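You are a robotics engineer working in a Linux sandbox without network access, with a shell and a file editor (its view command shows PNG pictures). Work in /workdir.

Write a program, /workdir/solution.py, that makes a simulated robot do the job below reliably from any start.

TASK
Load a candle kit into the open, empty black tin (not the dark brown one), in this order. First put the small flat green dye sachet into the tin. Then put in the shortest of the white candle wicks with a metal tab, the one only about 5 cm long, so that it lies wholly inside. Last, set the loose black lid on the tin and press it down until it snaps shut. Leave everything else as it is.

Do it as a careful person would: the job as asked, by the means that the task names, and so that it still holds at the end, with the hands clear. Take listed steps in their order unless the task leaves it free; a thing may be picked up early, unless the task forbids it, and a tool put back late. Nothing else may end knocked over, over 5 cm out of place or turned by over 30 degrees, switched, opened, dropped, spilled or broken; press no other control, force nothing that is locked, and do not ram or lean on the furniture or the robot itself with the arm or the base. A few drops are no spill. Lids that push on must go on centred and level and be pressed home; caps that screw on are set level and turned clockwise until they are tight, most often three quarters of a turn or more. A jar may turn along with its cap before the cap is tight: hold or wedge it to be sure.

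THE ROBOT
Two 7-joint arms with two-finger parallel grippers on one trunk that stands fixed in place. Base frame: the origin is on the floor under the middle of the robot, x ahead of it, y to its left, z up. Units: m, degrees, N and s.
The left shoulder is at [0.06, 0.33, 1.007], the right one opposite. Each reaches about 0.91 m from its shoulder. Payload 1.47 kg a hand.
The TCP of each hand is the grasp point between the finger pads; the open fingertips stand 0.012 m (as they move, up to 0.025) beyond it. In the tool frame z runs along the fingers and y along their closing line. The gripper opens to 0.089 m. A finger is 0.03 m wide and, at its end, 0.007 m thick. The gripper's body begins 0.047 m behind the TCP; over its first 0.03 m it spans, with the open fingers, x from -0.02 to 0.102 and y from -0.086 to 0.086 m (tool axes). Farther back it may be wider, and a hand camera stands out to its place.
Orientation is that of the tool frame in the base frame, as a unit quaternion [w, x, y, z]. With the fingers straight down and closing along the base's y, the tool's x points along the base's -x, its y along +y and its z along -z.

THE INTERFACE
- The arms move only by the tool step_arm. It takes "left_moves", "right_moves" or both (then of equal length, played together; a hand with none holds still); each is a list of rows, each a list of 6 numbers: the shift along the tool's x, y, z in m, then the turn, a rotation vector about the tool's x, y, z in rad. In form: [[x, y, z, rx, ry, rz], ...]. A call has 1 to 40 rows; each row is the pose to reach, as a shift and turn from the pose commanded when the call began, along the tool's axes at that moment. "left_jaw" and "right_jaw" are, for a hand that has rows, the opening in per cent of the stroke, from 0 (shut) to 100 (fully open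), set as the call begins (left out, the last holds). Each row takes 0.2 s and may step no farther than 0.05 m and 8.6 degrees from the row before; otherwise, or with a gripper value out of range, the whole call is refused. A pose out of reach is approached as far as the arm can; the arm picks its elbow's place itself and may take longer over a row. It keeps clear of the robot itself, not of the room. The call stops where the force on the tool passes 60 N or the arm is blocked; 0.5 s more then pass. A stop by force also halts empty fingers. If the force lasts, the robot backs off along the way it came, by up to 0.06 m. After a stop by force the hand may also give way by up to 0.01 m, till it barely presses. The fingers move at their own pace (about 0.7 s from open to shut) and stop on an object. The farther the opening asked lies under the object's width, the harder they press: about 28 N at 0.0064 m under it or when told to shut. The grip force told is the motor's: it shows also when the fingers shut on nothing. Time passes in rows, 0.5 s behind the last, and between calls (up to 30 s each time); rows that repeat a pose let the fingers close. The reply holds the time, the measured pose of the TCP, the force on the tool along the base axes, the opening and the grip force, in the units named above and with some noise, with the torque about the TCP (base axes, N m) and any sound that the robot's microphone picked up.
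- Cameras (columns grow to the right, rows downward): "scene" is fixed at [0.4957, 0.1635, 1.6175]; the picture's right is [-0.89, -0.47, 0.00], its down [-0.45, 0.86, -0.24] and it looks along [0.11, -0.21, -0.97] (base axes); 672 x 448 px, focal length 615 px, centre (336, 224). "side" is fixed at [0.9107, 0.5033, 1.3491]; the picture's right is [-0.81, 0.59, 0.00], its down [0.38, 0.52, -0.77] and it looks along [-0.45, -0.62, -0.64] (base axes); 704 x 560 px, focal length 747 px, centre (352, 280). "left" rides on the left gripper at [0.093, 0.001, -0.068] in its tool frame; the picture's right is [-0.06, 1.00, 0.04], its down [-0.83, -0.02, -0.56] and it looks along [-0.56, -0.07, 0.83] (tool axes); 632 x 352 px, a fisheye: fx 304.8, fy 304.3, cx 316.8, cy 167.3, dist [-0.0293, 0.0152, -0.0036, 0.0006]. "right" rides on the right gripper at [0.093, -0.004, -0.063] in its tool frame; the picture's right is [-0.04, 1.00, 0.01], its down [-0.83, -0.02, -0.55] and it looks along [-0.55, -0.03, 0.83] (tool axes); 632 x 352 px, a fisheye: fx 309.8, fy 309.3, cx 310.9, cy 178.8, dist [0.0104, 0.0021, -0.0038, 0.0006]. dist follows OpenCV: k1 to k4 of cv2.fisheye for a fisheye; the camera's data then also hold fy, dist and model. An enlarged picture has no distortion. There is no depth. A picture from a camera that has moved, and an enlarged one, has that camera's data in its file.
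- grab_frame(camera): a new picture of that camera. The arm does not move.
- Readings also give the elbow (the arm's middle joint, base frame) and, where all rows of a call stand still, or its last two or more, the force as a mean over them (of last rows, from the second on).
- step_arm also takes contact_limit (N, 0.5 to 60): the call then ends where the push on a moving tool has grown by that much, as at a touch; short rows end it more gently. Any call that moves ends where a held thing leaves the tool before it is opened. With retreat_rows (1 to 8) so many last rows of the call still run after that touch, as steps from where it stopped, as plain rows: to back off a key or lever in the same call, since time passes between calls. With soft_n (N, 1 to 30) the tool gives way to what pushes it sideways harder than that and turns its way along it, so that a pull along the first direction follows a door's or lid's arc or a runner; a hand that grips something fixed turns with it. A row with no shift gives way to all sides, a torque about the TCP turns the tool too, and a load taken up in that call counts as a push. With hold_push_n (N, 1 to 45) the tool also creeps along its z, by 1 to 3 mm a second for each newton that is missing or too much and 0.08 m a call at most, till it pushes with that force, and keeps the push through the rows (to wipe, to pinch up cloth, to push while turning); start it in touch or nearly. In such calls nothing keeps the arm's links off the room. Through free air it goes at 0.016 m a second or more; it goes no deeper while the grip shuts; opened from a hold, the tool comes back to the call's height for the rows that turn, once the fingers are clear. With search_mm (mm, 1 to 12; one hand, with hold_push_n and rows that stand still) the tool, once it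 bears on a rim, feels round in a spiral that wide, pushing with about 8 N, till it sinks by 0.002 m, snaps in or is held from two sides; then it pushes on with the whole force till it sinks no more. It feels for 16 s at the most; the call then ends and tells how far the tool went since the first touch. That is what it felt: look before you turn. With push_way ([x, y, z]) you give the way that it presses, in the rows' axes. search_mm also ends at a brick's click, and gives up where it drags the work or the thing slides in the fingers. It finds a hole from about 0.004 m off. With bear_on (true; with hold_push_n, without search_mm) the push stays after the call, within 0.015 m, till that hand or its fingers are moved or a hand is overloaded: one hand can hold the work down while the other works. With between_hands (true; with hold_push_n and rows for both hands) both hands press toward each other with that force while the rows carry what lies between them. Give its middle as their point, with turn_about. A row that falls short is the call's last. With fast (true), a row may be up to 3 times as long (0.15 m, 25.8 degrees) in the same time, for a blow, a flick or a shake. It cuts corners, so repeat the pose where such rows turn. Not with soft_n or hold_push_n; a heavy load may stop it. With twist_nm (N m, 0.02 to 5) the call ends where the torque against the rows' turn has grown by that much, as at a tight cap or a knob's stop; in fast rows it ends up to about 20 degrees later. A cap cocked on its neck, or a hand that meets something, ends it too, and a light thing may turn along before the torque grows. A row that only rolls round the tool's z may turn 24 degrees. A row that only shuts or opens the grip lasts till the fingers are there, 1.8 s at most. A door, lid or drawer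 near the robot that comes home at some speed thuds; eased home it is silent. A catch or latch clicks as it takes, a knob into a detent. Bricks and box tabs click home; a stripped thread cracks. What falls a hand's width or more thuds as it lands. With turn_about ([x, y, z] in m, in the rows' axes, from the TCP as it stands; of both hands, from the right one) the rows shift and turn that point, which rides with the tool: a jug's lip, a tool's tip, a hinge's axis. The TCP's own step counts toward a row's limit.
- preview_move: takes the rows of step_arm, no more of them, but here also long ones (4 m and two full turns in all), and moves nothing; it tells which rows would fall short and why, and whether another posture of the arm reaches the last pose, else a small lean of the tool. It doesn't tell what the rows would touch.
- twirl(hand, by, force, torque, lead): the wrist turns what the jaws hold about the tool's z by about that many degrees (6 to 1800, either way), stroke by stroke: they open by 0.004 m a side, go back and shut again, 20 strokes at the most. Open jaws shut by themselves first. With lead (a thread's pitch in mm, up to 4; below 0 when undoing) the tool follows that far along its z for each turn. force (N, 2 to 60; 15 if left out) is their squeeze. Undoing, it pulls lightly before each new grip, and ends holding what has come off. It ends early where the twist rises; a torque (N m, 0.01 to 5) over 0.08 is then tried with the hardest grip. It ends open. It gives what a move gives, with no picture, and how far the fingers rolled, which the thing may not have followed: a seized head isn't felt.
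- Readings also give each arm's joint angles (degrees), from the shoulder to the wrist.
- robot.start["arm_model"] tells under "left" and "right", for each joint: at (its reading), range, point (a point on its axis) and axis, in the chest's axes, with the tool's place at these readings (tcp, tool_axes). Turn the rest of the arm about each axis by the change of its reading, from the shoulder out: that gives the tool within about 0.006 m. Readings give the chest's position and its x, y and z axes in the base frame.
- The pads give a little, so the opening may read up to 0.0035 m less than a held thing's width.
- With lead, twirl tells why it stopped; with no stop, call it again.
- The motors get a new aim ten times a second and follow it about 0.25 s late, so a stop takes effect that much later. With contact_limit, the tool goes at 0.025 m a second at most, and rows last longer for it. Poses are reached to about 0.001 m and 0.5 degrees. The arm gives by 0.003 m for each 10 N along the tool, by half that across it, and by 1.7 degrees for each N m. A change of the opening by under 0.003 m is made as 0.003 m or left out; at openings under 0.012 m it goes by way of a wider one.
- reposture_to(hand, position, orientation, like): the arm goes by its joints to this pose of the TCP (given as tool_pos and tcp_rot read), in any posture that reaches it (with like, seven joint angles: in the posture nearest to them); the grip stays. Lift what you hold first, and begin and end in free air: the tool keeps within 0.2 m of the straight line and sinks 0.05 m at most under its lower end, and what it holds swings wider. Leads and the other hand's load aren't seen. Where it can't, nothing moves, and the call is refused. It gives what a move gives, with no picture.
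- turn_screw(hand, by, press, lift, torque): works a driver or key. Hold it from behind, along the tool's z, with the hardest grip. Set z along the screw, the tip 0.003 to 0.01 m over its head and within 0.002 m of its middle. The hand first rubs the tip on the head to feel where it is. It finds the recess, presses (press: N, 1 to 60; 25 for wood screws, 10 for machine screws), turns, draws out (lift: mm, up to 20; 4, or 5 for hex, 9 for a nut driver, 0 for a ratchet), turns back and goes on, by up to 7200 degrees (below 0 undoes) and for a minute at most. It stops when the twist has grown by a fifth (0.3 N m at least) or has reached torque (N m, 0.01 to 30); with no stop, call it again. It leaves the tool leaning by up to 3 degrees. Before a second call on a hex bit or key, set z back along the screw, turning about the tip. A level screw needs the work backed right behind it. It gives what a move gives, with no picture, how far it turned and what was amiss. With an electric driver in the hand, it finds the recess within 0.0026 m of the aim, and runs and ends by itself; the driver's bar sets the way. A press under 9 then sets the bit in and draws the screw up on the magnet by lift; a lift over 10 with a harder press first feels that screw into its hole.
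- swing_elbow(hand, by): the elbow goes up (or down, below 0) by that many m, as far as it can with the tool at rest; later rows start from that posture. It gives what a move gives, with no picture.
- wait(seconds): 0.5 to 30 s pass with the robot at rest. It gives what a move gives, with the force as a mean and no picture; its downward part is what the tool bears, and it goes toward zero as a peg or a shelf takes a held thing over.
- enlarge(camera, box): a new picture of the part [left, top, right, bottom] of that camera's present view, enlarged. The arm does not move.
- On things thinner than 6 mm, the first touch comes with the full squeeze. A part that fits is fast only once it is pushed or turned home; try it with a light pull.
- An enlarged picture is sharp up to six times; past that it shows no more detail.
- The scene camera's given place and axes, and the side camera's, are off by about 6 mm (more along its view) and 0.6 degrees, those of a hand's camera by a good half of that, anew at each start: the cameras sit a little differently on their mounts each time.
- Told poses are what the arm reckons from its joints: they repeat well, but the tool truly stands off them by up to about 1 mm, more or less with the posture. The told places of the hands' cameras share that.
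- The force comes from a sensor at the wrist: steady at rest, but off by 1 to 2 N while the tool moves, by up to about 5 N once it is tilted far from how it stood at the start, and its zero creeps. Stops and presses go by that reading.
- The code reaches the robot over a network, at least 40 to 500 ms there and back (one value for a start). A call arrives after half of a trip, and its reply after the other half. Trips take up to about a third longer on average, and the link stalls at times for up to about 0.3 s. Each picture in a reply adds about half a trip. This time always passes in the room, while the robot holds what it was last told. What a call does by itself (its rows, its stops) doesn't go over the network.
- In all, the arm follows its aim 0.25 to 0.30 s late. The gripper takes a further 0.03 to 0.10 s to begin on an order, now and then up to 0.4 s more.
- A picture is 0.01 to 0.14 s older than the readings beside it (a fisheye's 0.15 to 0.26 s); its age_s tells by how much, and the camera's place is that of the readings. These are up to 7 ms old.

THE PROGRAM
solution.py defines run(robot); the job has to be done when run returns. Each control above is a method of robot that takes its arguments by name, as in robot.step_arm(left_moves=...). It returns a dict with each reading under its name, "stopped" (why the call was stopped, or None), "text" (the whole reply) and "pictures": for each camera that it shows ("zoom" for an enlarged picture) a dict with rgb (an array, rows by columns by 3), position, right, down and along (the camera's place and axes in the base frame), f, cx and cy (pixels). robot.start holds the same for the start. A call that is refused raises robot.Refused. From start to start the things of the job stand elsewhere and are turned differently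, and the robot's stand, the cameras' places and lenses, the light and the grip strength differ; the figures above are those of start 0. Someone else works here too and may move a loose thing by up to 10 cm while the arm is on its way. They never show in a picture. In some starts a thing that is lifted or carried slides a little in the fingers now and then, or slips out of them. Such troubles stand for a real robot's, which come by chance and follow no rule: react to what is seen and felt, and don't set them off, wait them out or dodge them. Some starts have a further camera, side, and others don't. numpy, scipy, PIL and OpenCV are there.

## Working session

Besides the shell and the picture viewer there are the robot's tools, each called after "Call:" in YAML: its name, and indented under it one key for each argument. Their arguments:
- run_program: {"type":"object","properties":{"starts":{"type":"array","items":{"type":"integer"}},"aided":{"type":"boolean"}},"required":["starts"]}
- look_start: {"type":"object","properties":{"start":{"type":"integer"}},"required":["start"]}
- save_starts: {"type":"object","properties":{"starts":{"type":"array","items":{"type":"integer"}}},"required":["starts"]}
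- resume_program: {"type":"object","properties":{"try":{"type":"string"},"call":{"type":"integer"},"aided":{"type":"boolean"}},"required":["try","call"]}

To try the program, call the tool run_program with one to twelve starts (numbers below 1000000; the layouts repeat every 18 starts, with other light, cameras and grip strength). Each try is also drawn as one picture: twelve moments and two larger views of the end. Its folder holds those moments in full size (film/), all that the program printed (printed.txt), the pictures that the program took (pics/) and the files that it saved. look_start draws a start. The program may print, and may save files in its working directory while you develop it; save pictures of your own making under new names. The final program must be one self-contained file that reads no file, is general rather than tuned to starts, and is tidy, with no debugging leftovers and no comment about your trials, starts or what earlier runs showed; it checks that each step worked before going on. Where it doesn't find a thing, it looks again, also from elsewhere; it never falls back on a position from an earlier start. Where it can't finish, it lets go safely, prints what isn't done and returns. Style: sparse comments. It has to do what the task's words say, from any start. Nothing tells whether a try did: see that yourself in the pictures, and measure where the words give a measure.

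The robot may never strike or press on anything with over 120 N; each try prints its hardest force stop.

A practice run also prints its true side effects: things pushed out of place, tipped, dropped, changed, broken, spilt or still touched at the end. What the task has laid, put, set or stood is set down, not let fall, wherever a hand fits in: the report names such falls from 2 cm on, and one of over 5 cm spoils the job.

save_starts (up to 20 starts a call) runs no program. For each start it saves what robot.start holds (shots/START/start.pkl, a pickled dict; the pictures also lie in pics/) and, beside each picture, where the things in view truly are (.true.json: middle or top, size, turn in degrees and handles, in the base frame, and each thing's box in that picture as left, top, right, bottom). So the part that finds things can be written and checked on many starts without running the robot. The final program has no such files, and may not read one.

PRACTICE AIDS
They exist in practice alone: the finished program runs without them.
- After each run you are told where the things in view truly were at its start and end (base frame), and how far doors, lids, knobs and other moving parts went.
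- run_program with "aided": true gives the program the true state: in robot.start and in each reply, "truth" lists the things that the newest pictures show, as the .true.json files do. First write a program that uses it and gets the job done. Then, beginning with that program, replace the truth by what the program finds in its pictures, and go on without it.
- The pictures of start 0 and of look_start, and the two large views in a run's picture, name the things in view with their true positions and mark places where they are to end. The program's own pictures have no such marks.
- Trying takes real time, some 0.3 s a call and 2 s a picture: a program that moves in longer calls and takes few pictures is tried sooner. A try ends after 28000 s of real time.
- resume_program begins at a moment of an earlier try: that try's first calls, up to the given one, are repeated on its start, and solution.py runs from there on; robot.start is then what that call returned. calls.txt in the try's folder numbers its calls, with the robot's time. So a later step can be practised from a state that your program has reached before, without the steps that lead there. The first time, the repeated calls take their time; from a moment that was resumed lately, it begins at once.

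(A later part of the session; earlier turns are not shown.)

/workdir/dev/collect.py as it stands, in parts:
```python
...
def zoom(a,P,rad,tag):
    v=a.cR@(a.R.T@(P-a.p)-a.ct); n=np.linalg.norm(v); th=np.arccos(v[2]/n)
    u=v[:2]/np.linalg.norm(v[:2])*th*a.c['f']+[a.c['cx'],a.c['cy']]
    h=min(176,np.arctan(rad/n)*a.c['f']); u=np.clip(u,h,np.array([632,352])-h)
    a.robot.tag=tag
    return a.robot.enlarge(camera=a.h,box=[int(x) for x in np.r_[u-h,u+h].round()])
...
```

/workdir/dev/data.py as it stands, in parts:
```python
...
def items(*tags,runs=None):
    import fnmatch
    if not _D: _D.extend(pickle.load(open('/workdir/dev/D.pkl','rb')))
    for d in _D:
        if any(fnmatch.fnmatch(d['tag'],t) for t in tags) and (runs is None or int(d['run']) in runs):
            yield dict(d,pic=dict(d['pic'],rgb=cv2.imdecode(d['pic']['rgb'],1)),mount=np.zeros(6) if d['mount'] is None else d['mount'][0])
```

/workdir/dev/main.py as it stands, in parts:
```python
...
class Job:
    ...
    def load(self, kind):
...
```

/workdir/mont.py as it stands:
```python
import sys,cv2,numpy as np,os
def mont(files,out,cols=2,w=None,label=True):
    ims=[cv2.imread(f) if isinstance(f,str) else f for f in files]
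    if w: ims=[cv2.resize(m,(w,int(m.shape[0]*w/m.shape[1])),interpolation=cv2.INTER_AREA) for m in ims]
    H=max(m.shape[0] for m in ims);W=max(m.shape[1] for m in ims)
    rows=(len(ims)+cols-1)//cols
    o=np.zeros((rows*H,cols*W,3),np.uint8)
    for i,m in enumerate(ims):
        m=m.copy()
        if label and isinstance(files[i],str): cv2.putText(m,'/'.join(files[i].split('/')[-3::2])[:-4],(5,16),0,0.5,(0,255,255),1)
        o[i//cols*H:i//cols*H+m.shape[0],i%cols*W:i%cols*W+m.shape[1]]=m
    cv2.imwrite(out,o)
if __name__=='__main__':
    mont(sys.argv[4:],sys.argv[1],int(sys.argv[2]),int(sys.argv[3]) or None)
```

View /tmp/seq.png

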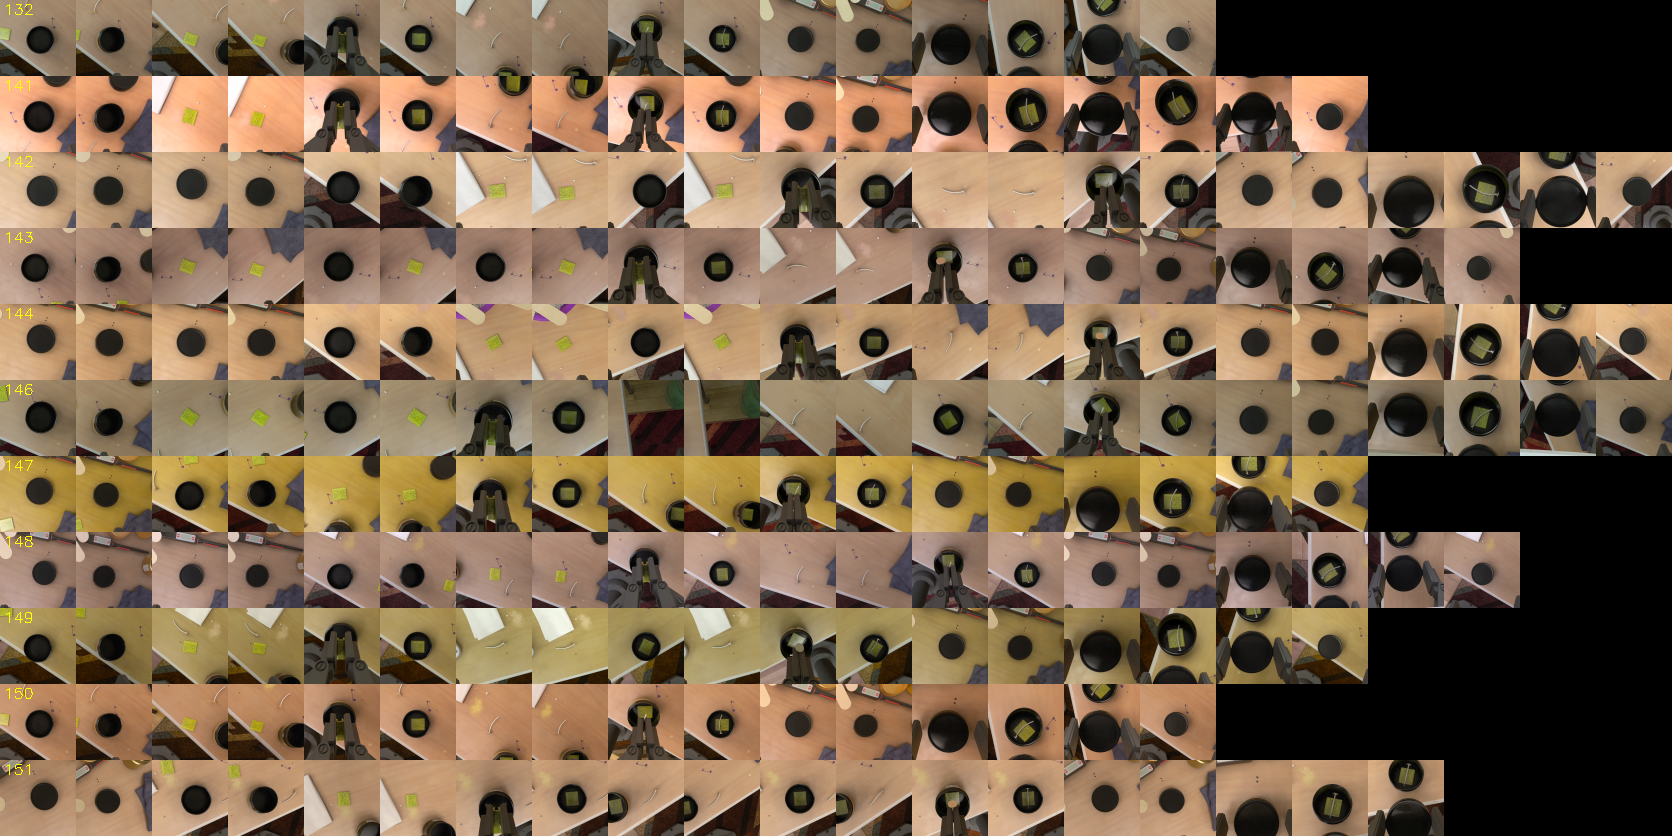

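Call:
run_program:
  starts: [153,154,155,156,157,158,500001,500002,500003,500004,500005,500006]

```text
start 153: the program ran to its end; ended at 254 s after 120 calls; force stops 0; side effects: none; picture: runs/064_start153/film.png
truly, at the start (base frame, m): green dye sachet middle [0.647, 0.055, 0.793], turned -79.0 degrees; black tin middle [0.63, -0.085, 0.811], turned 33.0 degrees; very short tabbed candle wick middle [0.666, -0.182, 0.795], turned 2.0 degrees; dark blue rag middle [0.647, -0.303, 0.799], its own corners [[0.551, -0.239, 0.794], [0.601, -0.222, 0.796], [0.748, -0.308, 0.794], [0.722, -0.259, 0.794]], 55% lying open
truly, at the end (base frame, m): green dye sachet middle [0.627, -0.089, 0.797], turned -68.0 degrees; black tin middle [0.628, -0.088, 0.811], turned 32.0 degrees; very short tabbed candle wick middle [0.631, -0.09, 0.8], turned 16.0 degrees; scale unit key middle [0.655, 0.323, 0.815], slid to -0.0 (shut 0.0, open 0.001); dark blue rag middle [0.647, -0.303, 0.799], its own corners [[0.551, -0.239, 0.794], [0.601, -0.222, 0.796], [0.748, -0.308, 0.794], [0.722, -0.259, 0.794]], 55% lying open; scale tare key middle [0.67, 0.34, 0.815], slid to -0.0 (shut 0.0, open 0.001); scale power key middle [0.684, 0.356, 0.815], slid to -0.0 (shut 0.0, open 0.001)
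truly, parts that move: scale unit key slides from 0 (shut) to 1 (open) mm: -0 at the start, -0 to -0 on the way, -0 at the end; scale tare key slides from 0 (shut) to 1 (open) mm: -0 at the start, -0 to -0 on the way, -0 at the end; scale power key slides from 0 (shut) to 1 (open) mm: -0 at the start, -0 to -0 on the way, -0 at the end; thermometer power key slides from 0 (shut) to 1 (open) mm: -0 at the start, -0 to -0 on the way, -0 at the end; thermometer unit key slides from 0 (shut) to 1 (open) mm: -0 at the start, -0 to -0 on the way, -0 at the end; lighter button slides from 0 (shut) to 4 (open) mm: -0 at the start, -0 to -0 on the way, -0 at the end
The sachet and the wick are in the tin, and its lid has snapped shut.

start 154: the program ran to its end; ended at 290 s after 144 calls; force stops 0; side effects: none; picture: runs/064_start154/film.png
truly, at the start (base frame, m): 
truly, at the end (base frame, m): green dye sachet middle [0.625, -0.119, 0.718], turned -141.0 degrees; black tin middle [0.624, -0.125, 0.73], turned -145.0 degrees; very short tabbed candle wick middle [0.625, -0.125, 0.721], turned -38.0 degrees; scale power key middle [0.652, 0.262, 0.734], slid to -0.0 (shut 0.0, open 0.001); dark blue rag middle [0.679, -0.255, 0.72], its own corners [[0.592, -0.201, 0.716], [0.636, -0.184, 0.717], [0.771, -0.256, 0.715], [0.746, -0.213, 0.716]], 55% lying open; scale tare key middle [0.663, 0.246, 0.734], slid to -0.0 (shut 0.0, open 0.001); black tin lid middle [0.624, -0.125, 0.744], turned -137.0 degrees; scale unit key middle [0.673, 0.23, 0.734], slid to -0.0 (shut 0.0, open 0.001); white kitchen scale middle [0.707, 0.315, 0.73], turned -57.0 degrees
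truly, parts that move: scale power key slides from 0 (shut) to 1 (open) mm: -0 at the start, -0 to -0 on the way, -0 at the end; scale tare key slides from 0 (shut) to 1 (open) mm: -0 at the start, -0 to -0 on the way, -0 at the end; scale unit key slides from 0 (shut) to 1 (open) mm: -0 at the start, -0 to -0 on the way, -0 at the end; thermometer power key slides from 0 (shut) to 1 (open) mm: -0 at the start, -0 to -0 on the way, -0 at the end; thermometer unit key slides from 0 (shut) to 1 (open) mm: -0 at the start, -0 to -0 on the way, -0 at the end
The sachet and the wick are in the tin, and its lid has snapped shut.

start 155: the program ran to its end; ended at 341 s after 152 calls; force stops 0; side effects: none; picture: runs/064_start155/film.png
truly, at the start (base frame, m): green dye sachet middle [0.748, 0.15, 0.773], turned -125.0 degrees; black tin middle [0.653, -0.04, 0.791], turned -110.0 degrees; very short tabbed candle wick middle [0.624, 0.236, 0.775], turned -85.0 degrees; scale unit key middle [0.577, 0.334, 0.795], slid to -0.0 (shut 0.0, open 0.001); scale tare key middle [0.574, 0.355, 0.795], slid to -0.0 (shut 0.0, open 0.001); scale power key middle [0.57, 0.376, 0.795], slid to -0.0 (shut 0.0, open 0.001); white kitchen scale middle [0.648, 0.406, 0.79], turned -80.0 degrees; white paper serviette middle [0.711, 0.238, 0.774], its own corners [[0.635, 0.258, 0.772], [0.642, 0.266, 0.773], [0.771, 0.29, 0.773], [0.761, 0.294, 0.773]], 53% lying open; dark blue rag middle [0.727, -0.196, 0.779], its own corners [[0.624, -0.149, 0.775], [0.669, -0.124, 0.776], [0.826, -0.184, 0.774], [0.793, -0.14, 0.774]], 55% lying open; wick sticker middle [0.807, 0.234, 0.772], turned -67.0 degrees
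truly, at the end (base frame, m): green dye sachet middle [0.648, -0.039, 0.777], turned -124.0 degrees; black tin middle [0.649, -0.04, 0.791], turned -112.0 degrees; very short tabbed candle wick middle [0.649, -0.045, 0.78], turned -36.0 degrees; scale power key middle [0.57, 0.376, 0.795], slid to -0.0 (shut 0.0, open 0.001); scale tare key middle [0.574, 0.355, 0.795], slid to -0.0 (shut 0.0, open 0.001); scale unit key middle [0.577, 0.334, 0.795], slid to -0.0 (shut 0.0, open 0.001); white kitchen scale middle [0.648, 0.406, 0.79], turned -80.0 degrees
truly, parts that move: scale unit key slides from 0 (shut) to 1 (open) mm: -0 at the start, -0 to -0 on the way, -0 at the end; scale tare key slides from 0 (shut) to 1 (open) mm: -0 at the start, -0 to -0 on the way, -0 at the end; scale power key slides from 0 (shut) to 1 (open) mm: -0 at the start, -0 to -0 on the way, -0 at the end; thermometer power key slides from 0 (shut) to 1 (open) mm: -0 at the start, -0 to -0 on the way, -0 at the end; thermometer unit key slides from 0 (shut) to 1 (open) mm: -0 at the start, -0 to -0 on the way, -0 at the end; lighter button slides from 0 (shut) to 4 (open) mm: -0 at the start, -0 to -0 on the way, -0 at the end
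The sachet and the wick are in the tin, and its lid has snapped shut.

start 156: the program ran to its end; ended at 275 s after 138 calls; force stops 0; side effects: none; picture: runs/064_start156/film.png
truly, at the start (base frame, m): green dye sachet middle [0.589, -0.055, 0.762], turned -121.0 degrees; black tin middle [0.752, 0.004, 0.779], turned -113.0 degrees; very short tabbed candle wick middle [0.601, -0.133, 0.764], turned -62.0 degrees; dark blue rag middle [0.728, -0.231, 0.768], its own corners [[0.63, -0.179, 0.763], [0.676, -0.158, 0.765], [0.826, -0.226, 0.763], [0.796, -0.181, 0.763]], 55% lying open; scale unit key middle [0.615, 0.303, 0.784], slid to -0.0 (shut 0.0, open 0.001); scale tare key middle [0.615, 0.323, 0.784], slid to -0.0 (shut 0.0, open 0.001); scale power key middle [0.616, 0.344, 0.784], slid to -0.0 (shut 0.0, open 0.001)
truly, at the end (base frame, m): green dye sachet middle [0.752, 0.003, 0.766], turned -113.0 degrees; black tin middle [0.751, 0.004, 0.779], turned -111.0 degrees; very short tabbed candle wick middle [0.754, 0.0, 0.769], turned -29.0 degrees; scale power key middle [0.616, 0.344, 0.784], slid to -0.0 (shut 0.0, open 0.001); scale tare key middle [0.615, 0.323, 0.784], slid to -0.0 (shut 0.0, open 0.001); scale unit key middle [0.615, 0.303, 0.784], slid to -0.0 (shut 0.0, open 0.001); white kitchen scale middle [0.696, 0.359, 0.779], turned -91.0 degrees
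truly, parts that move: scale unit key slides from 0 (shut) to 1 (open) mm: -0 at the start, -0 to -0 on the way, -0 at the end; scale tare key slides from 0 (shut) to 1 (open) mm: -0 at the start, -0 to -0 on the way, -0 at the end; scale power key slides from 0 (shut) to 1 (open) mm: -0 at the start, -0 to -0 on the way, -0 at the end; thermometer unit key slides from 0 (shut) to 1 (open) mm: -0 at the start, -0 to -0 on the way, -0 at the end; thermometer power key slides from 0 (shut) to 1 (open) mm: -0 at the start, -0 to -0 on the way, -0 at the end; lighter button slides from 0 (shut) to 4 (open) mm: -0 at the start, -0 to -0 on the way, -0 at the end
The sachet and the wick are in the tin, and its lid has snapped shut.

start 157: the program ran to its end; ended at 229 s after 117 calls; force stops 0; side effects: none; picture: runs/064_start157/film.png
truly, at the start (base frame, m): green dye sachet middle [0.694, -0.347, 0.789], turned -18.0 degrees; black tin middle [0.622, -0.574, 0.807], turned 151.0 degrees; very short tabbed candle wick middle [0.461, -0.406, 0.791], turned -97.0 degrees; scale tare key middle [0.514, -0.156, 0.811], slid to -0.0 (shut 0.0, open 0.001); scale power key middle [0.526, -0.138, 0.811], slid to -0.0 (shut 0.0, open 0.001); scale unit key middle [0.502, -0.173, 0.811], slid to -0.0 (shut 0.0, open 0.001); crumpled tissue middle [0.574, 0.084, 0.801]; white kitchen scale middle [0.603, -0.171, 0.806], turned -125.0 degrees; white paper serviette middle [0.599, -0.368, 0.79], its own corners [[0.525, -0.339, 0.788], [0.533, -0.331, 0.789], [0.664, -0.323, 0.789], [0.655, -0.317, 0.789]], 53% lying open; wooden craft stick middle [0.75, -0.516, 0.849], turned -133.0 degrees; black tin lid middle [0.655, -0.679, 0.794],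 turned -62.0 degrees; wick sticker middle [0.692, -0.385, 0.788], turned -122.0 degrees
truly, at the end (base frame, m): green dye sachet middle [0.616, -0.573, 0.793], turned -25.0 degrees; black tin middle [0.619, -0.573, 0.807], turned 148.0 degrees; very short tabbed candle wick middle [0.618, -0.577, 0.796], turned -31.0 degrees; wax crumb middle [0.526, -0.536, 0.788], turned 23.0 degrees; white paper serviette middle [0.599, -0.368, 0.79], its own corners [[0.525, -0.339, 0.788], [0.533, -0.331, 0.789], [0.664, -0.323, 0.789], [0.655, -0.317, 0.789]], 53% lying open; wax crumb middle [0.601, -0.452, 0.789], turned 66.0 degrees; scale unit key middle [0.502, -0.173, 0.811], slid to -0.0 (shut 0.0, open 0.001); sponge middle [0.641, 0.485, 0.805]; teaspoon middle [0.564, 0.618, 0.796], turned -67.0 degrees; scale tare key middle [0.514, -0.156, 0.811], slid to -0.0 (shut 0.0, open 0.001); black tin lid middle [0.619, -0.573, 0.822], turned -89.0 degrees; scale power key middle [0.526, -0.138, 0.811], slid to -0.0 (shut 0.0, open 0.001); white kitchen scale middle [0.603, -0.171, 0.806], turned -125.0 degrees; wick sticker middle [0.692, -0.385, 0.788], turned -122.0 degrees
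truly, parts that move: scale tare key slides from 0 (shut) to 1 (open) mm: -0 at the start, -0 to -0 on the way, -0 at the end; scale power key slides from 0 (shut) to 1 (open) mm: -0 at the start, -0 to -0 on the way, -0 at the end; scale unit key slides from 0 (shut) to 1 (open) mm: -0 at the start, -0 to -0 on the way, -0 at the end; lighter button slides from 0 (shut) to 4 (open) mm: -0 at the start, -0 to -0 on the way, -0 at the end; thermometer power key slides from 0 (shut) to 1 (open) mm: -0 at the start, -0 to -0 on the way, -0 at the end; thermometer unit key slides from 0 (shut) to 1 (open) mm: -0 at the start, -0 to -0 on the way, -0 at the end
The sachet and the wick are in the tin, and its lid has snapped shut.

start 158: the program ran to its end; ended at 267 s after 125 calls; force stops 0; side effects: none; picture: runs/064_start158/film.png
truly, at the start (base frame, m): green dye sachet middle [0.579, 0.173, 0.796], turned 142.0 degrees; black tin middle [0.56, -0.106, 0.814], turned -73.0 degrees; very short tabbed candle wick middle [0.573, 0.087, 0.799], turned -75.0 degrees; dark blue rag middle [0.665, -0.227, 0.802], its own corners [[0.563, -0.172, 0.798], [0.612, -0.15, 0.799], [0.768, -0.222, 0.797], [0.737, -0.175, 0.798]], 55% lying open; black tin lid middle [0.766, -0.098, 0.801], turned -70.0 degrees
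truly, at the end (base frame, m): green dye sachet middle [0.563, -0.107, 0.8], turned 115.0 degrees; black tin middle [0.561, -0.103, 0.814], turned -72.0 degrees; very short tabbed candle wick middle [0.559, -0.1, 0.804], turned -156.0 degrees; scale unit key middle [0.58, 0.429, 0.819], slid to -0.0 (shut 0.0, open 0.001); scale tare key middle [0.594, 0.445, 0.819], slid to -0.0 (shut 0.0, open 0.001); scale power key middle [0.608, 0.461, 0.819], slid to -0.0 (shut 0.0, open 0.001); black tin lid middle [0.561, -0.103, 0.829], turned -65.0 degrees; dark blue rag middle [0.665, -0.227, 0.802], its own corners [[0.563, -0.172, 0.798], [0.612, -0.15, 0.799], [0.768, -0.222, 0.797], [0.737, -0.175, 0.798]], 55% lying open; white kitchen scale middle [0.682, 0.417, 0.814], turned -132.0 degrees
truly, parts that move: scale unit key slides from 0 (shut) to 1 (open) mm: -0 at the start, -0 to -0 on the way, -0 at the end; scale tare key slides from 0 (shut) to 1 (open) mm: -0 at the start, -0 to -0 on the way, -0 at the end; scale power key slides from 0 (shut) to 1 (open) mm: -0 at the start, -0 to -0 on the way, -0 at the end; thermometer unit key slides from 0 (shut) to 1 (open) mm: -0 at the start, -0 to -0 on the way, -0 at the end; thermometer power key slides from 0 (shut) to 1 (open) mm: -0 at the start, -0 to -0 on the way, -0 at the end; lighter button slides from 0 (shut) to 4 (open) mm: -0 at the start, -0 to -0 on the way, -0 at the end
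The sachet and the wick are in the tin, and its lid has snapped shut.

start 500001: the program ran to its end; ended at 205 s after 97 calls; force stops 0; side effects: none; picture: runs/064_start500001/film.png
truly, at the start (base frame, m): green dye sachet middle [0.672, 0.014, 0.772], turned -169.0 degrees; black tin middle [0.635, -0.168, 0.79], turned 13.0 degrees; very short tabbed candle wick middle [0.544, -0.155, 0.775], turned -14.0 degrees; dark blue rag middle [0.636, -0.305, 0.778], its own corners [[0.544, -0.239, 0.774], [0.594, -0.223, 0.775], [0.737, -0.313, 0.774], [0.712, -0.263, 0.774]], 55% lying open; scale unit key middle [0.658, 0.218, 0.794], slid to -0.0 (shut 0.0, open 0.001); scale tare key middle [0.658, 0.239, 0.794], slid to -0.0 (shut 0.0, open 0.001); scale power key middle [0.659, 0.26, 0.794], slid to -0.0 (shut 0.0, open 0.001)
truly, at the end (base frame, m): green dye sachet middle [0.632, -0.168, 0.776], turned -165.0 degrees; black tin middle [0.634, -0.168, 0.79], turned 10.0 degrees; very short tabbed candle wick middle [0.636, -0.171, 0.779], turned 13.0 degrees; dark blue rag middle [0.636, -0.305, 0.778], its own corners [[0.544, -0.239, 0.774], [0.594, -0.223, 0.775], [0.737, -0.313, 0.774], [0.712, -0.263, 0.774]], 55% lying open; scale power key middle [0.659, 0.26, 0.794], slid to -0.0 (shut 0.0, open 0.001); scale tare key middle [0.658, 0.239, 0.794], slid to -0.0 (shut 0.0, open 0.001); black tin lid middle [0.634, -0.168, 0.805], turned -101.0 degrees; scale unit key middle [0.658, 0.218, 0.794], slid to -0.0 (shut 0.0, open 0.001)
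truly, parts that move: scale unit key slides from 0 (shut) to 1 (open) mm: -0 at the start, -0 to -0 on the way, -0 at the end; scale tare key slides from 0 (shut) to 1 (open) mm: -0 at the start, -0 to -0 on the way, -0 at the end; scale power key slides from 0 (shut) to 1 (open) mm: -0 at the start, -0 to -0 on the way, -0 at the end; thermometer unit key slides from 0 (shut) to 1 (open) mm: -0 at the start, -0 to -0 on the way, -0 at the end; lighter button slides from 0 (shut) to 4 (open) mm: -0 at the start, -0 to -0 on the way, -0 at the end; thermometer power key slides from 0 (shut) to 1 (open) mm: -0 at the start, -0 to -0 on the way, -0 at the end
The sachet and the wick are in the tin, and its lid has snapped shut.

start 500002: the program ran to its end; ended at 303 s after 146 calls; force stops 0; side effects: none; picture: runs/064_start500002/film.png
truly, at the start (base frame, m): green dye sachet middle [0.611, 0.194, 0.796], turned 82.0 degrees; black tin middle [0.507, 0.011, 0.814], turned 101.0 degrees; very short tabbed candle wick middle [0.674, 0.134, 0.799], turned 64.0 degrees; scale unit key middle [0.521, 0.409, 0.819], slid to -0.0 (shut 0.0, open 0.001); dark blue rag middle [0.675, -0.162, 0.803], its own corners [[0.57, -0.114, 0.798], [0.617, -0.089, 0.799], [0.776, -0.15, 0.798], [0.742, -0.106, 0.798]], 55% lying open; scale tare key middle [0.524, 0.43, 0.819], slid to -0.0 (shut 0.0, open 0.001)
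truly, at the end (base frame, m): green dye sachet middle [0.506, 0.012, 0.801], turned 53.0 degrees; black tin middle [0.507, 0.012, 0.814], turned 100.0 degrees; very short tabbed candle wick middle [0.507, 0.007, 0.804], turned -44.0 degrees; scale unit key middle [0.521, 0.409, 0.819], slid to -0.0 (shut 0.0, open 0.001); scale tare key middle [0.524, 0.43, 0.819], slid to -0.0 (shut 0.0, open 0.001); scale power key middle [0.527, 0.451, 0.819], slid to -0.0 (shut 0.0, open 0.001); white kitchen scale middle [0.612, 0.456, 0.814], turned -98.0 degrees
truly, parts that move: scale unit key slides from 0 (shut) to 1 (open) mm: -0 at the start, -0 to -0 on the way, -0 at the end; scale tare key slides from 0 (shut) to 1 (open) mm: -0 at the start, -0 to -0 on the way, -0 at the end; scale power key slides from 0 (shut) to 1 (open) mm: -0 at the start, -0 to -0 on the way, -0 at the end; thermometer power key slides from 0 (shut) to 1 (open) mm: -0 at the start, -0 to -0 on the way, -0 at the end; thermometer unit key slides from 0 (shut) to 1 (open) mm: -0 at the start, -0 to -0 on the way, -0 at the end; lighter button slides from 0 (shut) to 4 (open) mm: -0 at the start, -0 to -0 on the way, -0 at the end
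The sachet and the wick are in the tin, and its lid has snapped shut.

start 500003: the program ran to its end; ended at 329 s after 157 calls; force stops 0; side effects: none; picture: runs/064_start500003/film.png
truly, at the start (base frame, m): green dye sachet middle [0.629, -0.162, 0.694], turned 25.0 degrees; black tin middle [0.696, -0.072, 0.71], turned 160.0 degrees; very short tabbed candle wick middle [0.624, 0.052, 0.696], turned -119.0 degrees; dark blue rag middle [0.67, -0.287, 0.699], its own corners [[0.585, -0.231, 0.695], [0.629, -0.215, 0.696], [0.759, -0.29, 0.695], [0.736, -0.246, 0.695]], 55% lying open; scale unit key middle [0.637, 0.239, 0.714], slid to -0.0 (shut 0.0, open 0.001); scale tare key middle [0.638, 0.258, 0.714], slid to -0.0 (shut 0.0, open 0.001); scale power key middle [0.639, 0.277, 0.714], slid to -0.0 (shut 0.0, open 0.001); white paper serviette middle [0.715, 0.101, 0.695], its own corners [[0.65, 0.129, 0.693], [0.658, 0.136, 0.693], [0.775, 0.139, 0.694], [0.767, 0.144, 0.694]], 53% lying open; black tin lid middle [0.77, -0.175, 0.698], turned -129.0 degrees; waxy gold tin middle [0.816, -0.31, 0.712], turned -121.0 degrees; white kitchen scale middle [0.713, 0.287, 0.709], turned -94.0 degrees; wick sticker middle [0.799, 0.08, 0.693], turned -154.0 degrees; probe sheath middle [0.85, -0.239, 0.699], turned 89.0 degrees; wooden craft stick middle [0.865, 0.036, 0.751], turned -146.0 degrees; wooden craft stick middle [0.845, -0.038, 0.748], turned -136.0 degrees; wooden craft stick middle [0.872, 0.007, 0.749], turned 140.0 degrees
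truly, at the end (base frame, m): green dye sachet middle [0.699, -0.075, 0.698], turned 60.0 degrees; black tin middle [0.697, -0.073, 0.71], turned 161.0 degrees; very short tabbed candle wick middle [0.701, -0.068, 0.7], turned 149.0 degrees; scale power key middle [0.639, 0.277, 0.714], slid to -0.0 (shut 0.0, open 0.001); scale tare key middle [0.638, 0.258, 0.714], slid to -0.0 (shut 0.0, open 0.001); scale unit key middle [0.637, 0.239, 0.714], slid to -0.0 (shut 0.0, open 0.001); dark blue rag middle [0.67, -0.287, 0.699], its own corners [[0.585, -0.231, 0.695], [0.629, -0.215, 0.696], [0.759, -0.29, 0.695], [0.736, -0.246, 0.695]], 55% lying open; crumpled tissue middle [0.71, 0.505, 0.705]; white kitchen scale middle [0.713, 0.287, 0.709], turned -94.0 degrees
truly, parts that move: scale unit key slides from 0 (shut) to 1 (open) mm: -0 at the start, -0 to -0 on the way, -0 at the end; scale tare key slides from 0 (shut) to 1 (open) mm: -0 at the start, -0 to -0 on the way, -0 at the end; scale power key slides from 0 (shut) to 1 (open) mm: -0 at the start, -0 to -0 on the way, -0 at the end; lighter button slides from 0 (shut) to 4 (open) mm: -0 at the start, -0 to -0 on the way, -0 at the end; thermometer power key slides from 0 (shut) to 1 (open) mm: -0 at the start, -0 to -0 on the way, -0 at the end; thermometer unit key slides from 0 (shut) to 1 (open) mm: -0 at the start, -0 to -0 on the way, -0 at the end
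The sachet and the wick are in the tin, and its lid has snapped shut.

start 500004: the program ran to its end; ended at 303 s after 157 calls; force stops 0; side effects: none; picture: runs/064_start500004/film.png
truly, at the start (base frame, m): green dye sachet middle [0.754, 0.102, 0.721], turned -76.0 degrees; black tin middle [0.584, 0.111, 0.738], turned -15.0 degrees; very short tabbed candle wick middle [0.631, -0.064, 0.724], turned 131.0 degrees; dark blue rag middle [0.699, -0.179, 0.727], its own corners [[0.607, -0.13, 0.723], [0.651, -0.11, 0.724], [0.792, -0.174, 0.723], [0.764, -0.132, 0.723]], 55% lying open; scale unit key middle [0.638, 0.307, 0.742], slid to -0.0 (shut 0.0, open 0.001); scale tare key middle [0.637, 0.327, 0.742], slid to -0.0 (shut 0.0, open 0.001); scale power key middle [0.637, 0.346, 0.742], slid to -0.0 (shut 0.0, open 0.001)
truly, at the end (base frame, m): green dye sachet middle [0.581, 0.108, 0.725], turned -105.0 degrees; black tin middle [0.583, 0.114, 0.738], turned -13.0 degrees; very short tabbed candle wick middle [0.579, 0.115, 0.728], turned 153.0 degrees; scale power key middle [0.637, 0.346, 0.742], slid to -0.0 (shut 0.0, open 0.001); scale tare key middle [0.637, 0.327, 0.742], slid to -0.0 (shut 0.0, open 0.001); scale unit key middle [0.638, 0.307, 0.742], slid to -0.0 (shut 0.0, open 0.001)
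truly, parts that move: scale unit key slides from 0 (shut) to 1 (open) mm: -0 at the start, -0 to -0 on the way, -0 at the end; scale tare key slides from 0 (shut) to 1 (open) mm: -0 at the start, -0 to -0 on the way, -0 at the end; scale power key slides from 0 (shut) to 1 (open) mm: -0 at the start, -0 to -0 on the way, -0 at the end; thermometer power key slides from 0 (shut) to 1 (open) mm: -0 at the start, -0 to -0 on the way, -0 at the end; thermometer unit key slides from 0 (shut) to 1 (open) mm: -0 at the start, -0 to -0 on the way, -0 at the end; lighter button slides from 0 (shut) to 4 (open) mm: -0 at the start, -0 to -0 on the way, -0 at the end
The sachet and the wick are in the tin, and its lid has snapped shut.

start 500005: the program ran to its end; ended at 389 s after 176 calls; force stops 0; side effects: wax crumb was pushed out of place; picture: runs/064_start500005/film.png
truly, at the start (base frame, m): green dye sachet middle [0.685, -0.086, 0.706], turned 53.0 degrees; black tin middle [0.618, 0.0, 0.722], turned 108.0 degrees; very short tabbed candle wick middle [0.644, 0.109, 0.708], turned -51.0 degrees; scale unit key middle [0.639, 0.28, 0.726], slid to -0.0 (shut 0.0, open 0.001); scale tare key middle [0.635, 0.299, 0.726], slid to -0.0 (shut 0.0, open 0.001); scale power key middle [0.631, 0.317, 0.726], slid to -0.0 (shut 0.0, open 0.001); white paper serviette middle [0.717, 0.2, 0.707], its own corners [[0.648, 0.221, 0.705], [0.655, 0.228, 0.706], [0.774, 0.245, 0.706], [0.765, 0.249, 0.706]], 53% lying open; dark blue rag middle [0.714, -0.198, 0.712], its own corners [[0.622, -0.151, 0.707], [0.665, -0.13, 0.708], [0.806, -0.191, 0.707], [0.777, -0.15, 0.707]], 55% lying open; white kitchen scale middle [0.701, 0.348, 0.722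], turned -78.0 degrees
truly, at the end (base frame, m): green dye sachet middle [0.711, -0.006, 0.71], turned 62.0 degrees; black tin middle [0.713, -0.011, 0.722], turned 109.0 degrees; very short tabbed candle wick middle [0.713, -0.011, 0.712], turned -18.0 degrees; scale power key middle [0.631, 0.317, 0.726], slid to -0.0 (shut 0.0, open 0.001); scale tare key middle [0.635, 0.299, 0.726], slid to -0.0 (shut 0.0, open 0.001); scale unit key middle [0.639, 0.28, 0.726], slid to -0.0 (shut 0.0, open 0.001); white kitchen scale middle [0.701, 0.348, 0.722], turned -78.0 degrees
truly, parts that move: scale unit key slides from 0 (shut) to 1 (open) mm: -0 at the start, -0 to -0 on the way, -0 at the end; scale tare key slides from 0 (shut) to 1 (open) mm: -0 at the start, -0 to -0 on the way, -0 at the end; scale power key slides from 0 (shut) to 1 (open) mm: -0 at the start, -0 to -0 on the way, -0 at the end; thermometer power key slides from 0 (shut) to 1 (open) mm: -0 at the start, -0 to -0 on the way, -0 at the end; thermometer unit key slides from 0 (shut) to 1 (open) mm: -0 at the start, -0 to -0 on the way, -0 at the end; lighter button slides from 0 (shut) to 4 (open) mm: -0 at the start, -0 to -0 on the way, -0 at the end
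The sachet and the wick are in the tin, and its lid has snapped shut.

start 500006: the program ran to its end; ended at 277 s after 141 calls; force stops 0; side effects: none; picture: runs/064_start500006/film.png
truly, at the start (base frame, m): green dye sachet middle [0.684, -0.02, 0.768], turned 29.0 degrees; black tin middle [0.665, -0.13, 0.785], turned 48.0 degrees; very short tabbed candle wick middle [0.622, 0.077, 0.77], turned 2.0 degrees
truly, at the end (base frame, m): green dye sachet middle [0.662, -0.13, 0.772], turned 54.0 degrees; black tin middle [0.663, -0.13, 0.785], turned 49.0 degrees; very short tabbed candle wick middle [0.664, -0.136, 0.775], turned -41.0 degrees
truly, parts that move: scale unit key slides from 0 (shut) to 1 (open) mm: -0 at the start, -0 to -0 on the way, -0 at the end; thermometer power key slides from 0 (shut) to 1 (open) mm: -0 at the start, -0 to -0 on the way, -0 at the end; thermometer unit key slides from 0 (shut) to 1 (open) mm: -0 at the start, -0 to -0 on the way, -0 at the end; scale tare key slides from 0 (shut) to 1 (open) mm: -0 at the start, -0 to -0 on the way, -0 at the end; scale power key slides from 0 (shut) to 1 (open) mm: -0 at the start, -0 to -0 on the way, -0 at the end; lighter button slides from 0 (shut) to 4 (open) mm: -0 at the start, -0 to -0 on the way, -0 at the end
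The sachet and the wick are in the tin, and its lid has snapped shut.
```

```bash
cd /workdir; cat > dev/seq2.py <<'E'
import glob,cv2,numpy as np,os,sys
d=sys.argv[1]; W=int(sys.argv[2]); C=int(sys.argv[3])
z=[f for f in sorted(glob.glob(d+'/pics/*zoom.png'))]
L=[l.split() for l in open(d+'/calls.txt')]
E=[(L[i-1][3],l[0],l[1]) for i,l in enumerate(L) if l[3]=='enlarge']
ims=[]
for f,(p,n,t) in zip(z,E):
    if p=='grab_frame': continue
    m=(255*(cv2.resize(cv2.imread(f),(W,W),interpolation=cv2.INTER_AREA)/255.)**0.8).astype(np.uint8)
    cv2.putText(m,f'c{n} {t}s p{os.path.basename(f)[:3]}',(3,14),0,0.45,(0,255,255),1); ims.append(m)
rows=[np.hstack(ims[i:i+C]+[np.zeros((W,W,3),np.uint8)]*(C-len(ims[i:i+C]))) for i in range(0,len(ims),C)]
cv2.imwrite('/tmp/seq.png',np.vstack(rows))
E
python dev/seq2.py runs/064_start500005 230 7; cat runs/064_start500005/calls.txt | awk '{printf "%s:%s:%s ", $1,$2,substr($4,1,4)} END{print ""}'; python - <<'E'
import json,glob
for f in glob.glob('/workdir/shots/1/pics/*.true.json')+glob.glob('/workdir/shots/19/pics/*.true.json'):
    T=json.load(open(f))
    T=T if isinstance(T,list) else T.get('things',T)
    for t in T:
        if 'crumb' in str(t): print(f.split('shots/')[1],t)
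E
```

```text
1:3.9:repo 2:7.9:repo 3:8.3:grab 4:14.4:step 5:14.8:grab 6:15.5:enla 7:19.5:step 8:20.0:grab 9:20.5:enla 10:23.0:step 11:23.4:grab 12:24.0:enla 13:26.4:step 14:26.8:grab 15:27.4:enla 16:29.9:step 17:30.4:grab 18:31.0:enla 19:35.1:step 20:35.5:grab 21:36.1:enla 22:52.5:step 23:52.9:enla 24:55.3:step 25:55.7:enla 26:59.4:step 27:61.8:repo 28:66.0:step 29:66.5:grab 30:67.1:enla 31:71.2:step 32:71.6:grab 33:72.2:enla 34:74.8:step 35:75.2:grab 36:75.7:enla 37:78.2:step 38:78.7:grab 39:79.2:enla 40:81.7:step 41:82.1:grab 42:82.7:enla 43:86.8:step 44:87.1:grab 45:87.7:enla 46:101.8:step 47:102.2:enla 48:104.9:step 49:105.3:enla 50:108.2:step 51:108.5:enla 52:111.2:step 53:111.6:enla 54:114.3:step 55:119.0:step 56:122.8:step 57:124.1:step 58:130.7:step 59:132.8:step 60:134.5:step 61:136.3:step 62:139.6:step 63:140.0:enla 64:143.7:step 65:150.2:step 66:152.3:step 67:153.8:step 68:156.1:step 69:157.9:step 70:160.4:step 71:160.8:enla 72:163.2:step 73:163.6:enla 74:165.9:step 75:167.9:repo 76:168.3:grab 77:173.9:step 78:174.3:enla 79:176.7:step 80:177.1:enla 81:179.7:step 82:180.2:enla 83:182.8:step 84:183.2:enla 85:186.0:step 86:186.4:enla 87:189.1:step 88:193.8:step 89:197.3:step 90:198.6:step 91:205.3:step 92:207.4:step 93:209.1:step 94:210.9:step 95:213.8:step 96:214.2:enla 97:217.1:step 98:219.2:step 99:220.9:step 100:222.2:step 101:224.3:step 102:224.7:enla 103:228.1:step 104:228.5:enla 105:230.9:step 106:231.3:enla 107:234.7:step 108:239.3:step 109:242.4:step 110:243.7:step 111:246.0:step 112:247.4:step 113:249.3:step 114:252.8:step 115:253.1:enla 116:254.8:step 117:257.3:step 118:259.0:step 119:261.3:step 120:263.9:step 121:265.1:step 122:267.2:step 123:269.9:step 124:271.3:step 125:273.5:step 126:273.9:enla 127:277.1:step 128:279.2:repo 129:283.6:step 130:283.9:enla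 131:286.4:step 132:286.8:enla 133:289.5:step 134:294.3:step 135:298.5:step 136:300.4:step 137:300.8:enla 138:303.3:step 139:304.8:step 140:306.6:step 141:310.1:step 142:310.6:enla 143:311.2:enla 144:313.7:step 145:318.6:step 146:319.7:step 147:322.4:step 148:324.3:step 149:326.8:step 150:329.7:step 151:330.8:step 152:332.5:step 153:334.6:step 154:336.5:step 155:337.8:step 156:340.5:step 157:340.9:enla 158:343.7:step 159:346.6:step 160:351.1:step 161:353.0:step 162:354.9:step 163:356.8:step 164:358.7:step 165:360.6:step 166:362.5:step 167:364.4:step 168:366.3:step 169:368.2:step 170:370.1:step 171:373.9:step 172:380.6:step 173:382.3:step 174:383.5:step 175:386.0:step 176:388.4:repo 
```

View /tmp/seq.png

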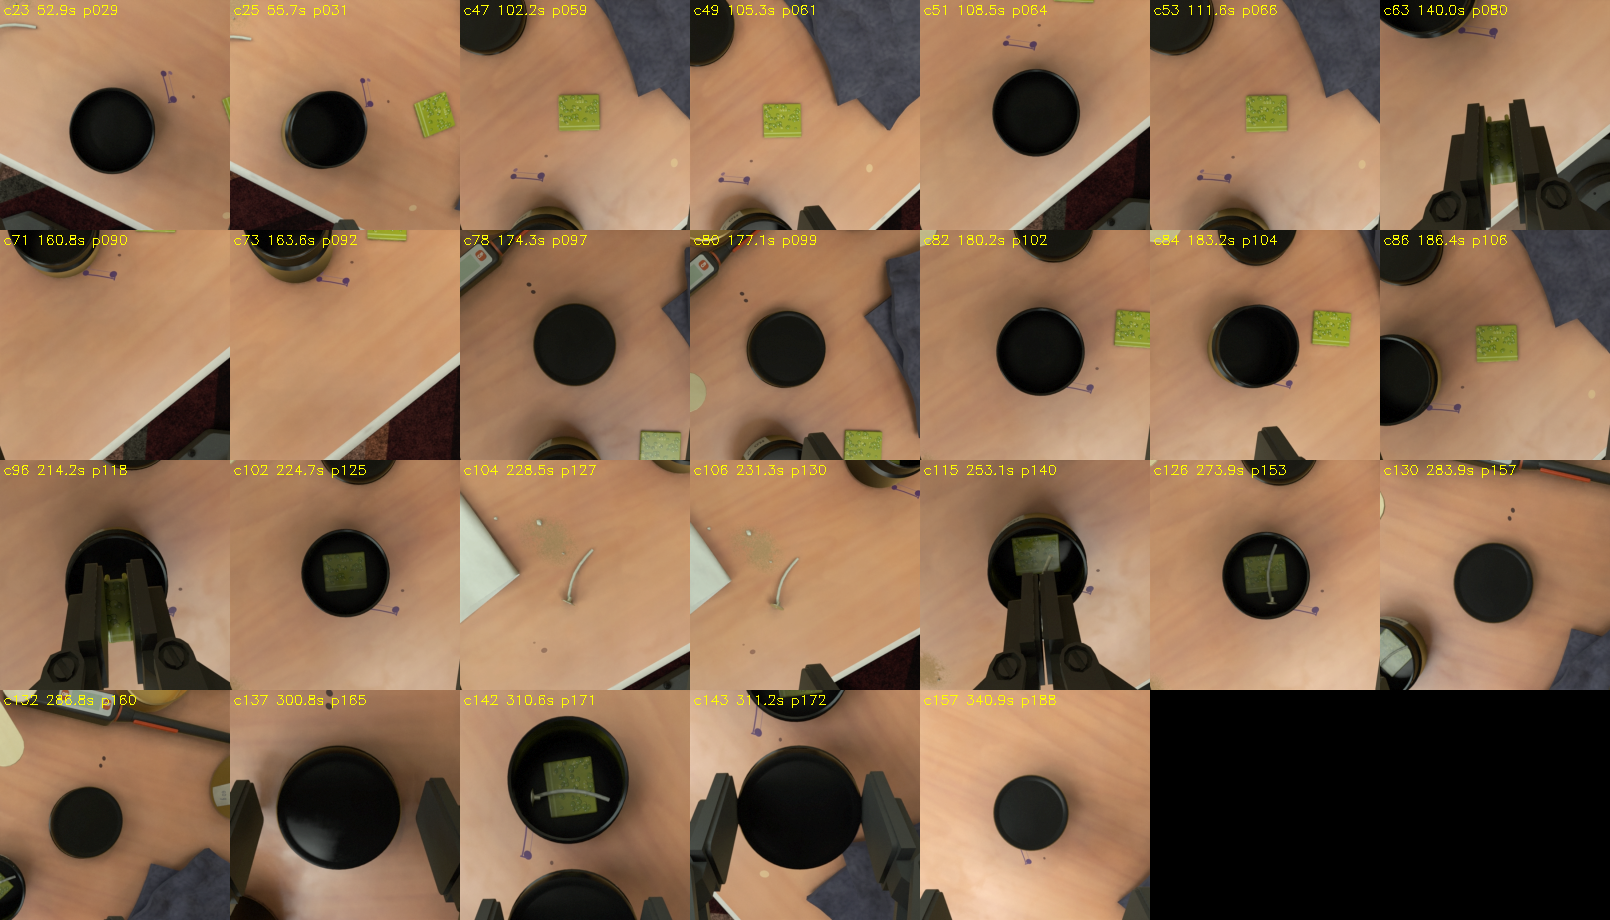

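```bash
cd /workdir; cat > solution.py <<'E'
import numpy as np
def run(robot):
    seen = {}
    def note(r):
        for t in r.get('truth', []):
            if 'crumb' in str(t.get('name')):
                seen[str({k: v for k, v in t.items() if 'box' not in k})] = 1
    note(robot.start)
    for cam in ('scene', 'side'):
        try:
            p = robot.grab_frame(camera=cam)['pictures'][cam]
        except Exception as e:
            continue
        A = np.array([p['right'], p['down'], p['along']])
        for place in ([0.66, 0.12, 0.705], [0.73, 0.08, 0.705], [0.66, 0.0, 0.705], [0.72, -0.08, 0.705], [0.78, 0.0, 0.705], [0.78, 0.15, 0.705]):
            v = A @ (np.array(place) - p['position']); u = v[:2] / v[2] * p['f'] + [p['cx'], p['cy']]
            try:
                note(robot.enlarge(camera=cam, box=[int(x) for x in np.r_[u - 45, u + 45]]))
            except Exception as e:
                pass
    print(*seen, sep='\n')
E
python - <<'E'
import cv2,glob
from mont import mont
print(sorted(glob.glob('runs/064_start500005/pics/*scene.png')+glob.glob('runs/064_start500005/pics/*side.png')))
z=sorted(glob.glob('runs/064_start500005/pics/*zoom.png'))
print([(f[-12:],cv2.imread(f).shape) for f in z[:14]])
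mont([z[3],z[9],z[11]],'/tmp/a.png',3,560)
E
```

```text
['runs/064_start500005/pics/000_scene.png', 'runs/064_start500005/pics/000_side.png', 'runs/064_start500005/pics/004_scene.png', 'runs/064_start500005/pics/095_scene.png']
[('008_zoom.png', (632, 632, 3)), ('012_zoom.png', (632, 632, 3)), ('015_zoom.png', (632, 632, 3)), ('019_zoom.png', (632, 632, 3)), ('022_zoom.png', (632, 632, 3)), ('026_zoom.png', (632, 632, 3)), ('029_zoom.png', (632, 632, 3)), ('031_zoom.png', (632, 632, 3)), ('038_zoom.png', (632, 632, 3)), ('042_zoom.png', (632, 632, 3)), ('045_zoom.png', (632, 632, 3)), ('049_zoom.png', (632, 632, 3)), ('052_zoom.png', (632, 632, 3)), ('056_zoom.png', (632, 632, 3))]
```

Call:
resume_program:
  try: "064_start500005"
  call: 106
  aided: true

```text
start 500005: the program ran to its end; ended at 240 s after 14 calls; force stops 0; side effects: none; picture: runs/065_start500005/film.png
truly, at the start (base frame, m): green dye sachet middle [0.685, -0.086, 0.706], turned 53.0 degrees; black tin middle [0.618, 0.0, 0.722], turned 108.0 degrees; very short tabbed candle wick middle [0.644, 0.109, 0.708], turned -51.0 degrees; scale unit key middle [0.639, 0.28, 0.726], slid to -0.0 (shut 0.0, open 0.001); scale tare key middle [0.635, 0.299, 0.726], slid to -0.0 (shut 0.0, open 0.001); scale power key middle [0.631, 0.317, 0.726], slid to -0.0 (shut 0.0, open 0.001); white paper serviette middle [0.717, 0.2, 0.707], its own corners [[0.648, 0.221, 0.705], [0.655, 0.228, 0.706], [0.774, 0.245, 0.706], [0.765, 0.249, 0.706]], 53% lying open; dark blue rag middle [0.714, -0.198, 0.712], its own corners [[0.622, -0.151, 0.707], [0.665, -0.13, 0.708], [0.806, -0.191, 0.707], [0.777, -0.15, 0.707]], 55% lying open; white kitchen scale middle [0.701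, 0.348, 0.722], turned -78.0 degrees
truly, at the end (base frame, m): green dye sachet middle [0.712, -0.012, 0.71], turned 62.0 degrees; black tin middle [0.71, -0.012, 0.722], turned 108.0 degrees; very short tabbed candle wick middle [0.644, 0.109, 0.708], turned -51.0 degrees; scale unit key middle [0.639, 0.28, 0.726], slid to -0.0 (shut 0.0, open 0.001); scale tare key middle [0.635, 0.299, 0.726], slid to -0.0 (shut 0.0, open 0.001); scale power key middle [0.631, 0.317, 0.726], slid to -0.0 (shut 0.0, open 0.001); white paper serviette middle [0.717, 0.2, 0.707], its own corners [[0.648, 0.221, 0.705], [0.655, 0.228, 0.706], [0.774, 0.245, 0.706], [0.765, 0.249, 0.706]], 53% lying open; wax crumb middle [0.713, 0.149, 0.706], turned -147.0 degrees; white kitchen scale middle [0.701, 0.348, 0.722], turned -78.0 degrees; wick sticker middle [0.805, 0.189, 0.705], turned -90.0 degrees; wooden craft stick middle [0.876, 0.151, 0.764], turned -140.0 degrees; wooden craft stick middle [0.864, 0.074, 0.761], turned -129.0 degrees; wooden craft stick middle [0.886, 0.122, 0.762], turned 147.0 degrees; purple wax bowl middle [0.889, 0.104, 0.733], turned -17.0 degrees; wooden craft stick middle [0.911, 0.074, 0.764], turned -133.0 degrees; black tin lid middle [0.792, -0.076, 0.71], turned -52.0 degrees
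truly, parts that move: scale unit key slides from 0 (shut) to 1 (open) mm: -0 at the start, -0 to -0 on the way, -0 at the end; scale tare key slides from 0 (shut) to 1 (open) mm: -0 at the start, -0 to -0 on the way, -0 at the end; scale power key slides from 0 (shut) to 1 (open) mm: -0 at the start, -0 to -0 on the way, -0 at the end; thermometer power key slides from 0 (shut) to 1 (open) mm: -0 at the start, -0 to -0 on the way, -0 at the end; thermometer unit key slides from 0 (shut) to 1 (open) mm: -0 at the start, -0 to -0 on the way, -0 at the end; lighter button slides from 0 (shut) to 4 (open) mm: -0 at the start, -0 to -0 on the way, -0 at the end
{'name': 'wax crumb', 'centre': [0.665, 0.114, 0.706], 'size': [0.002, 0.002, 0.002], 'yaw': -51.0, 'tilt': 0, 'foot_top_z': [0.705, 0.706]}
{'name': 'wax crumb', 'centre': [0.713, 0.149, 0.706], 'size': [0.003, 0.003, 0.002], 'yaw': -147.0, 'tilt': 0, 'foot_top_z': [0.705, 0.706]}
{'name': 'wax crumb', 'centre': [0.695, 0.12, 0.706], 'size': [0.005, 0.004, 0.003], 'yaw': 19.0, 'tilt': 0, 'foot_top_z': [0.705, 0.707]}
{'name': 'wax crumb', 'centre': [0.838, 0.211, 0.706], 'size': [0.005, 0.004, 0.002], 'yaw': -68.0, 'tilt': 0, 'foot_top_z': [0.705, 0.707]}
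```

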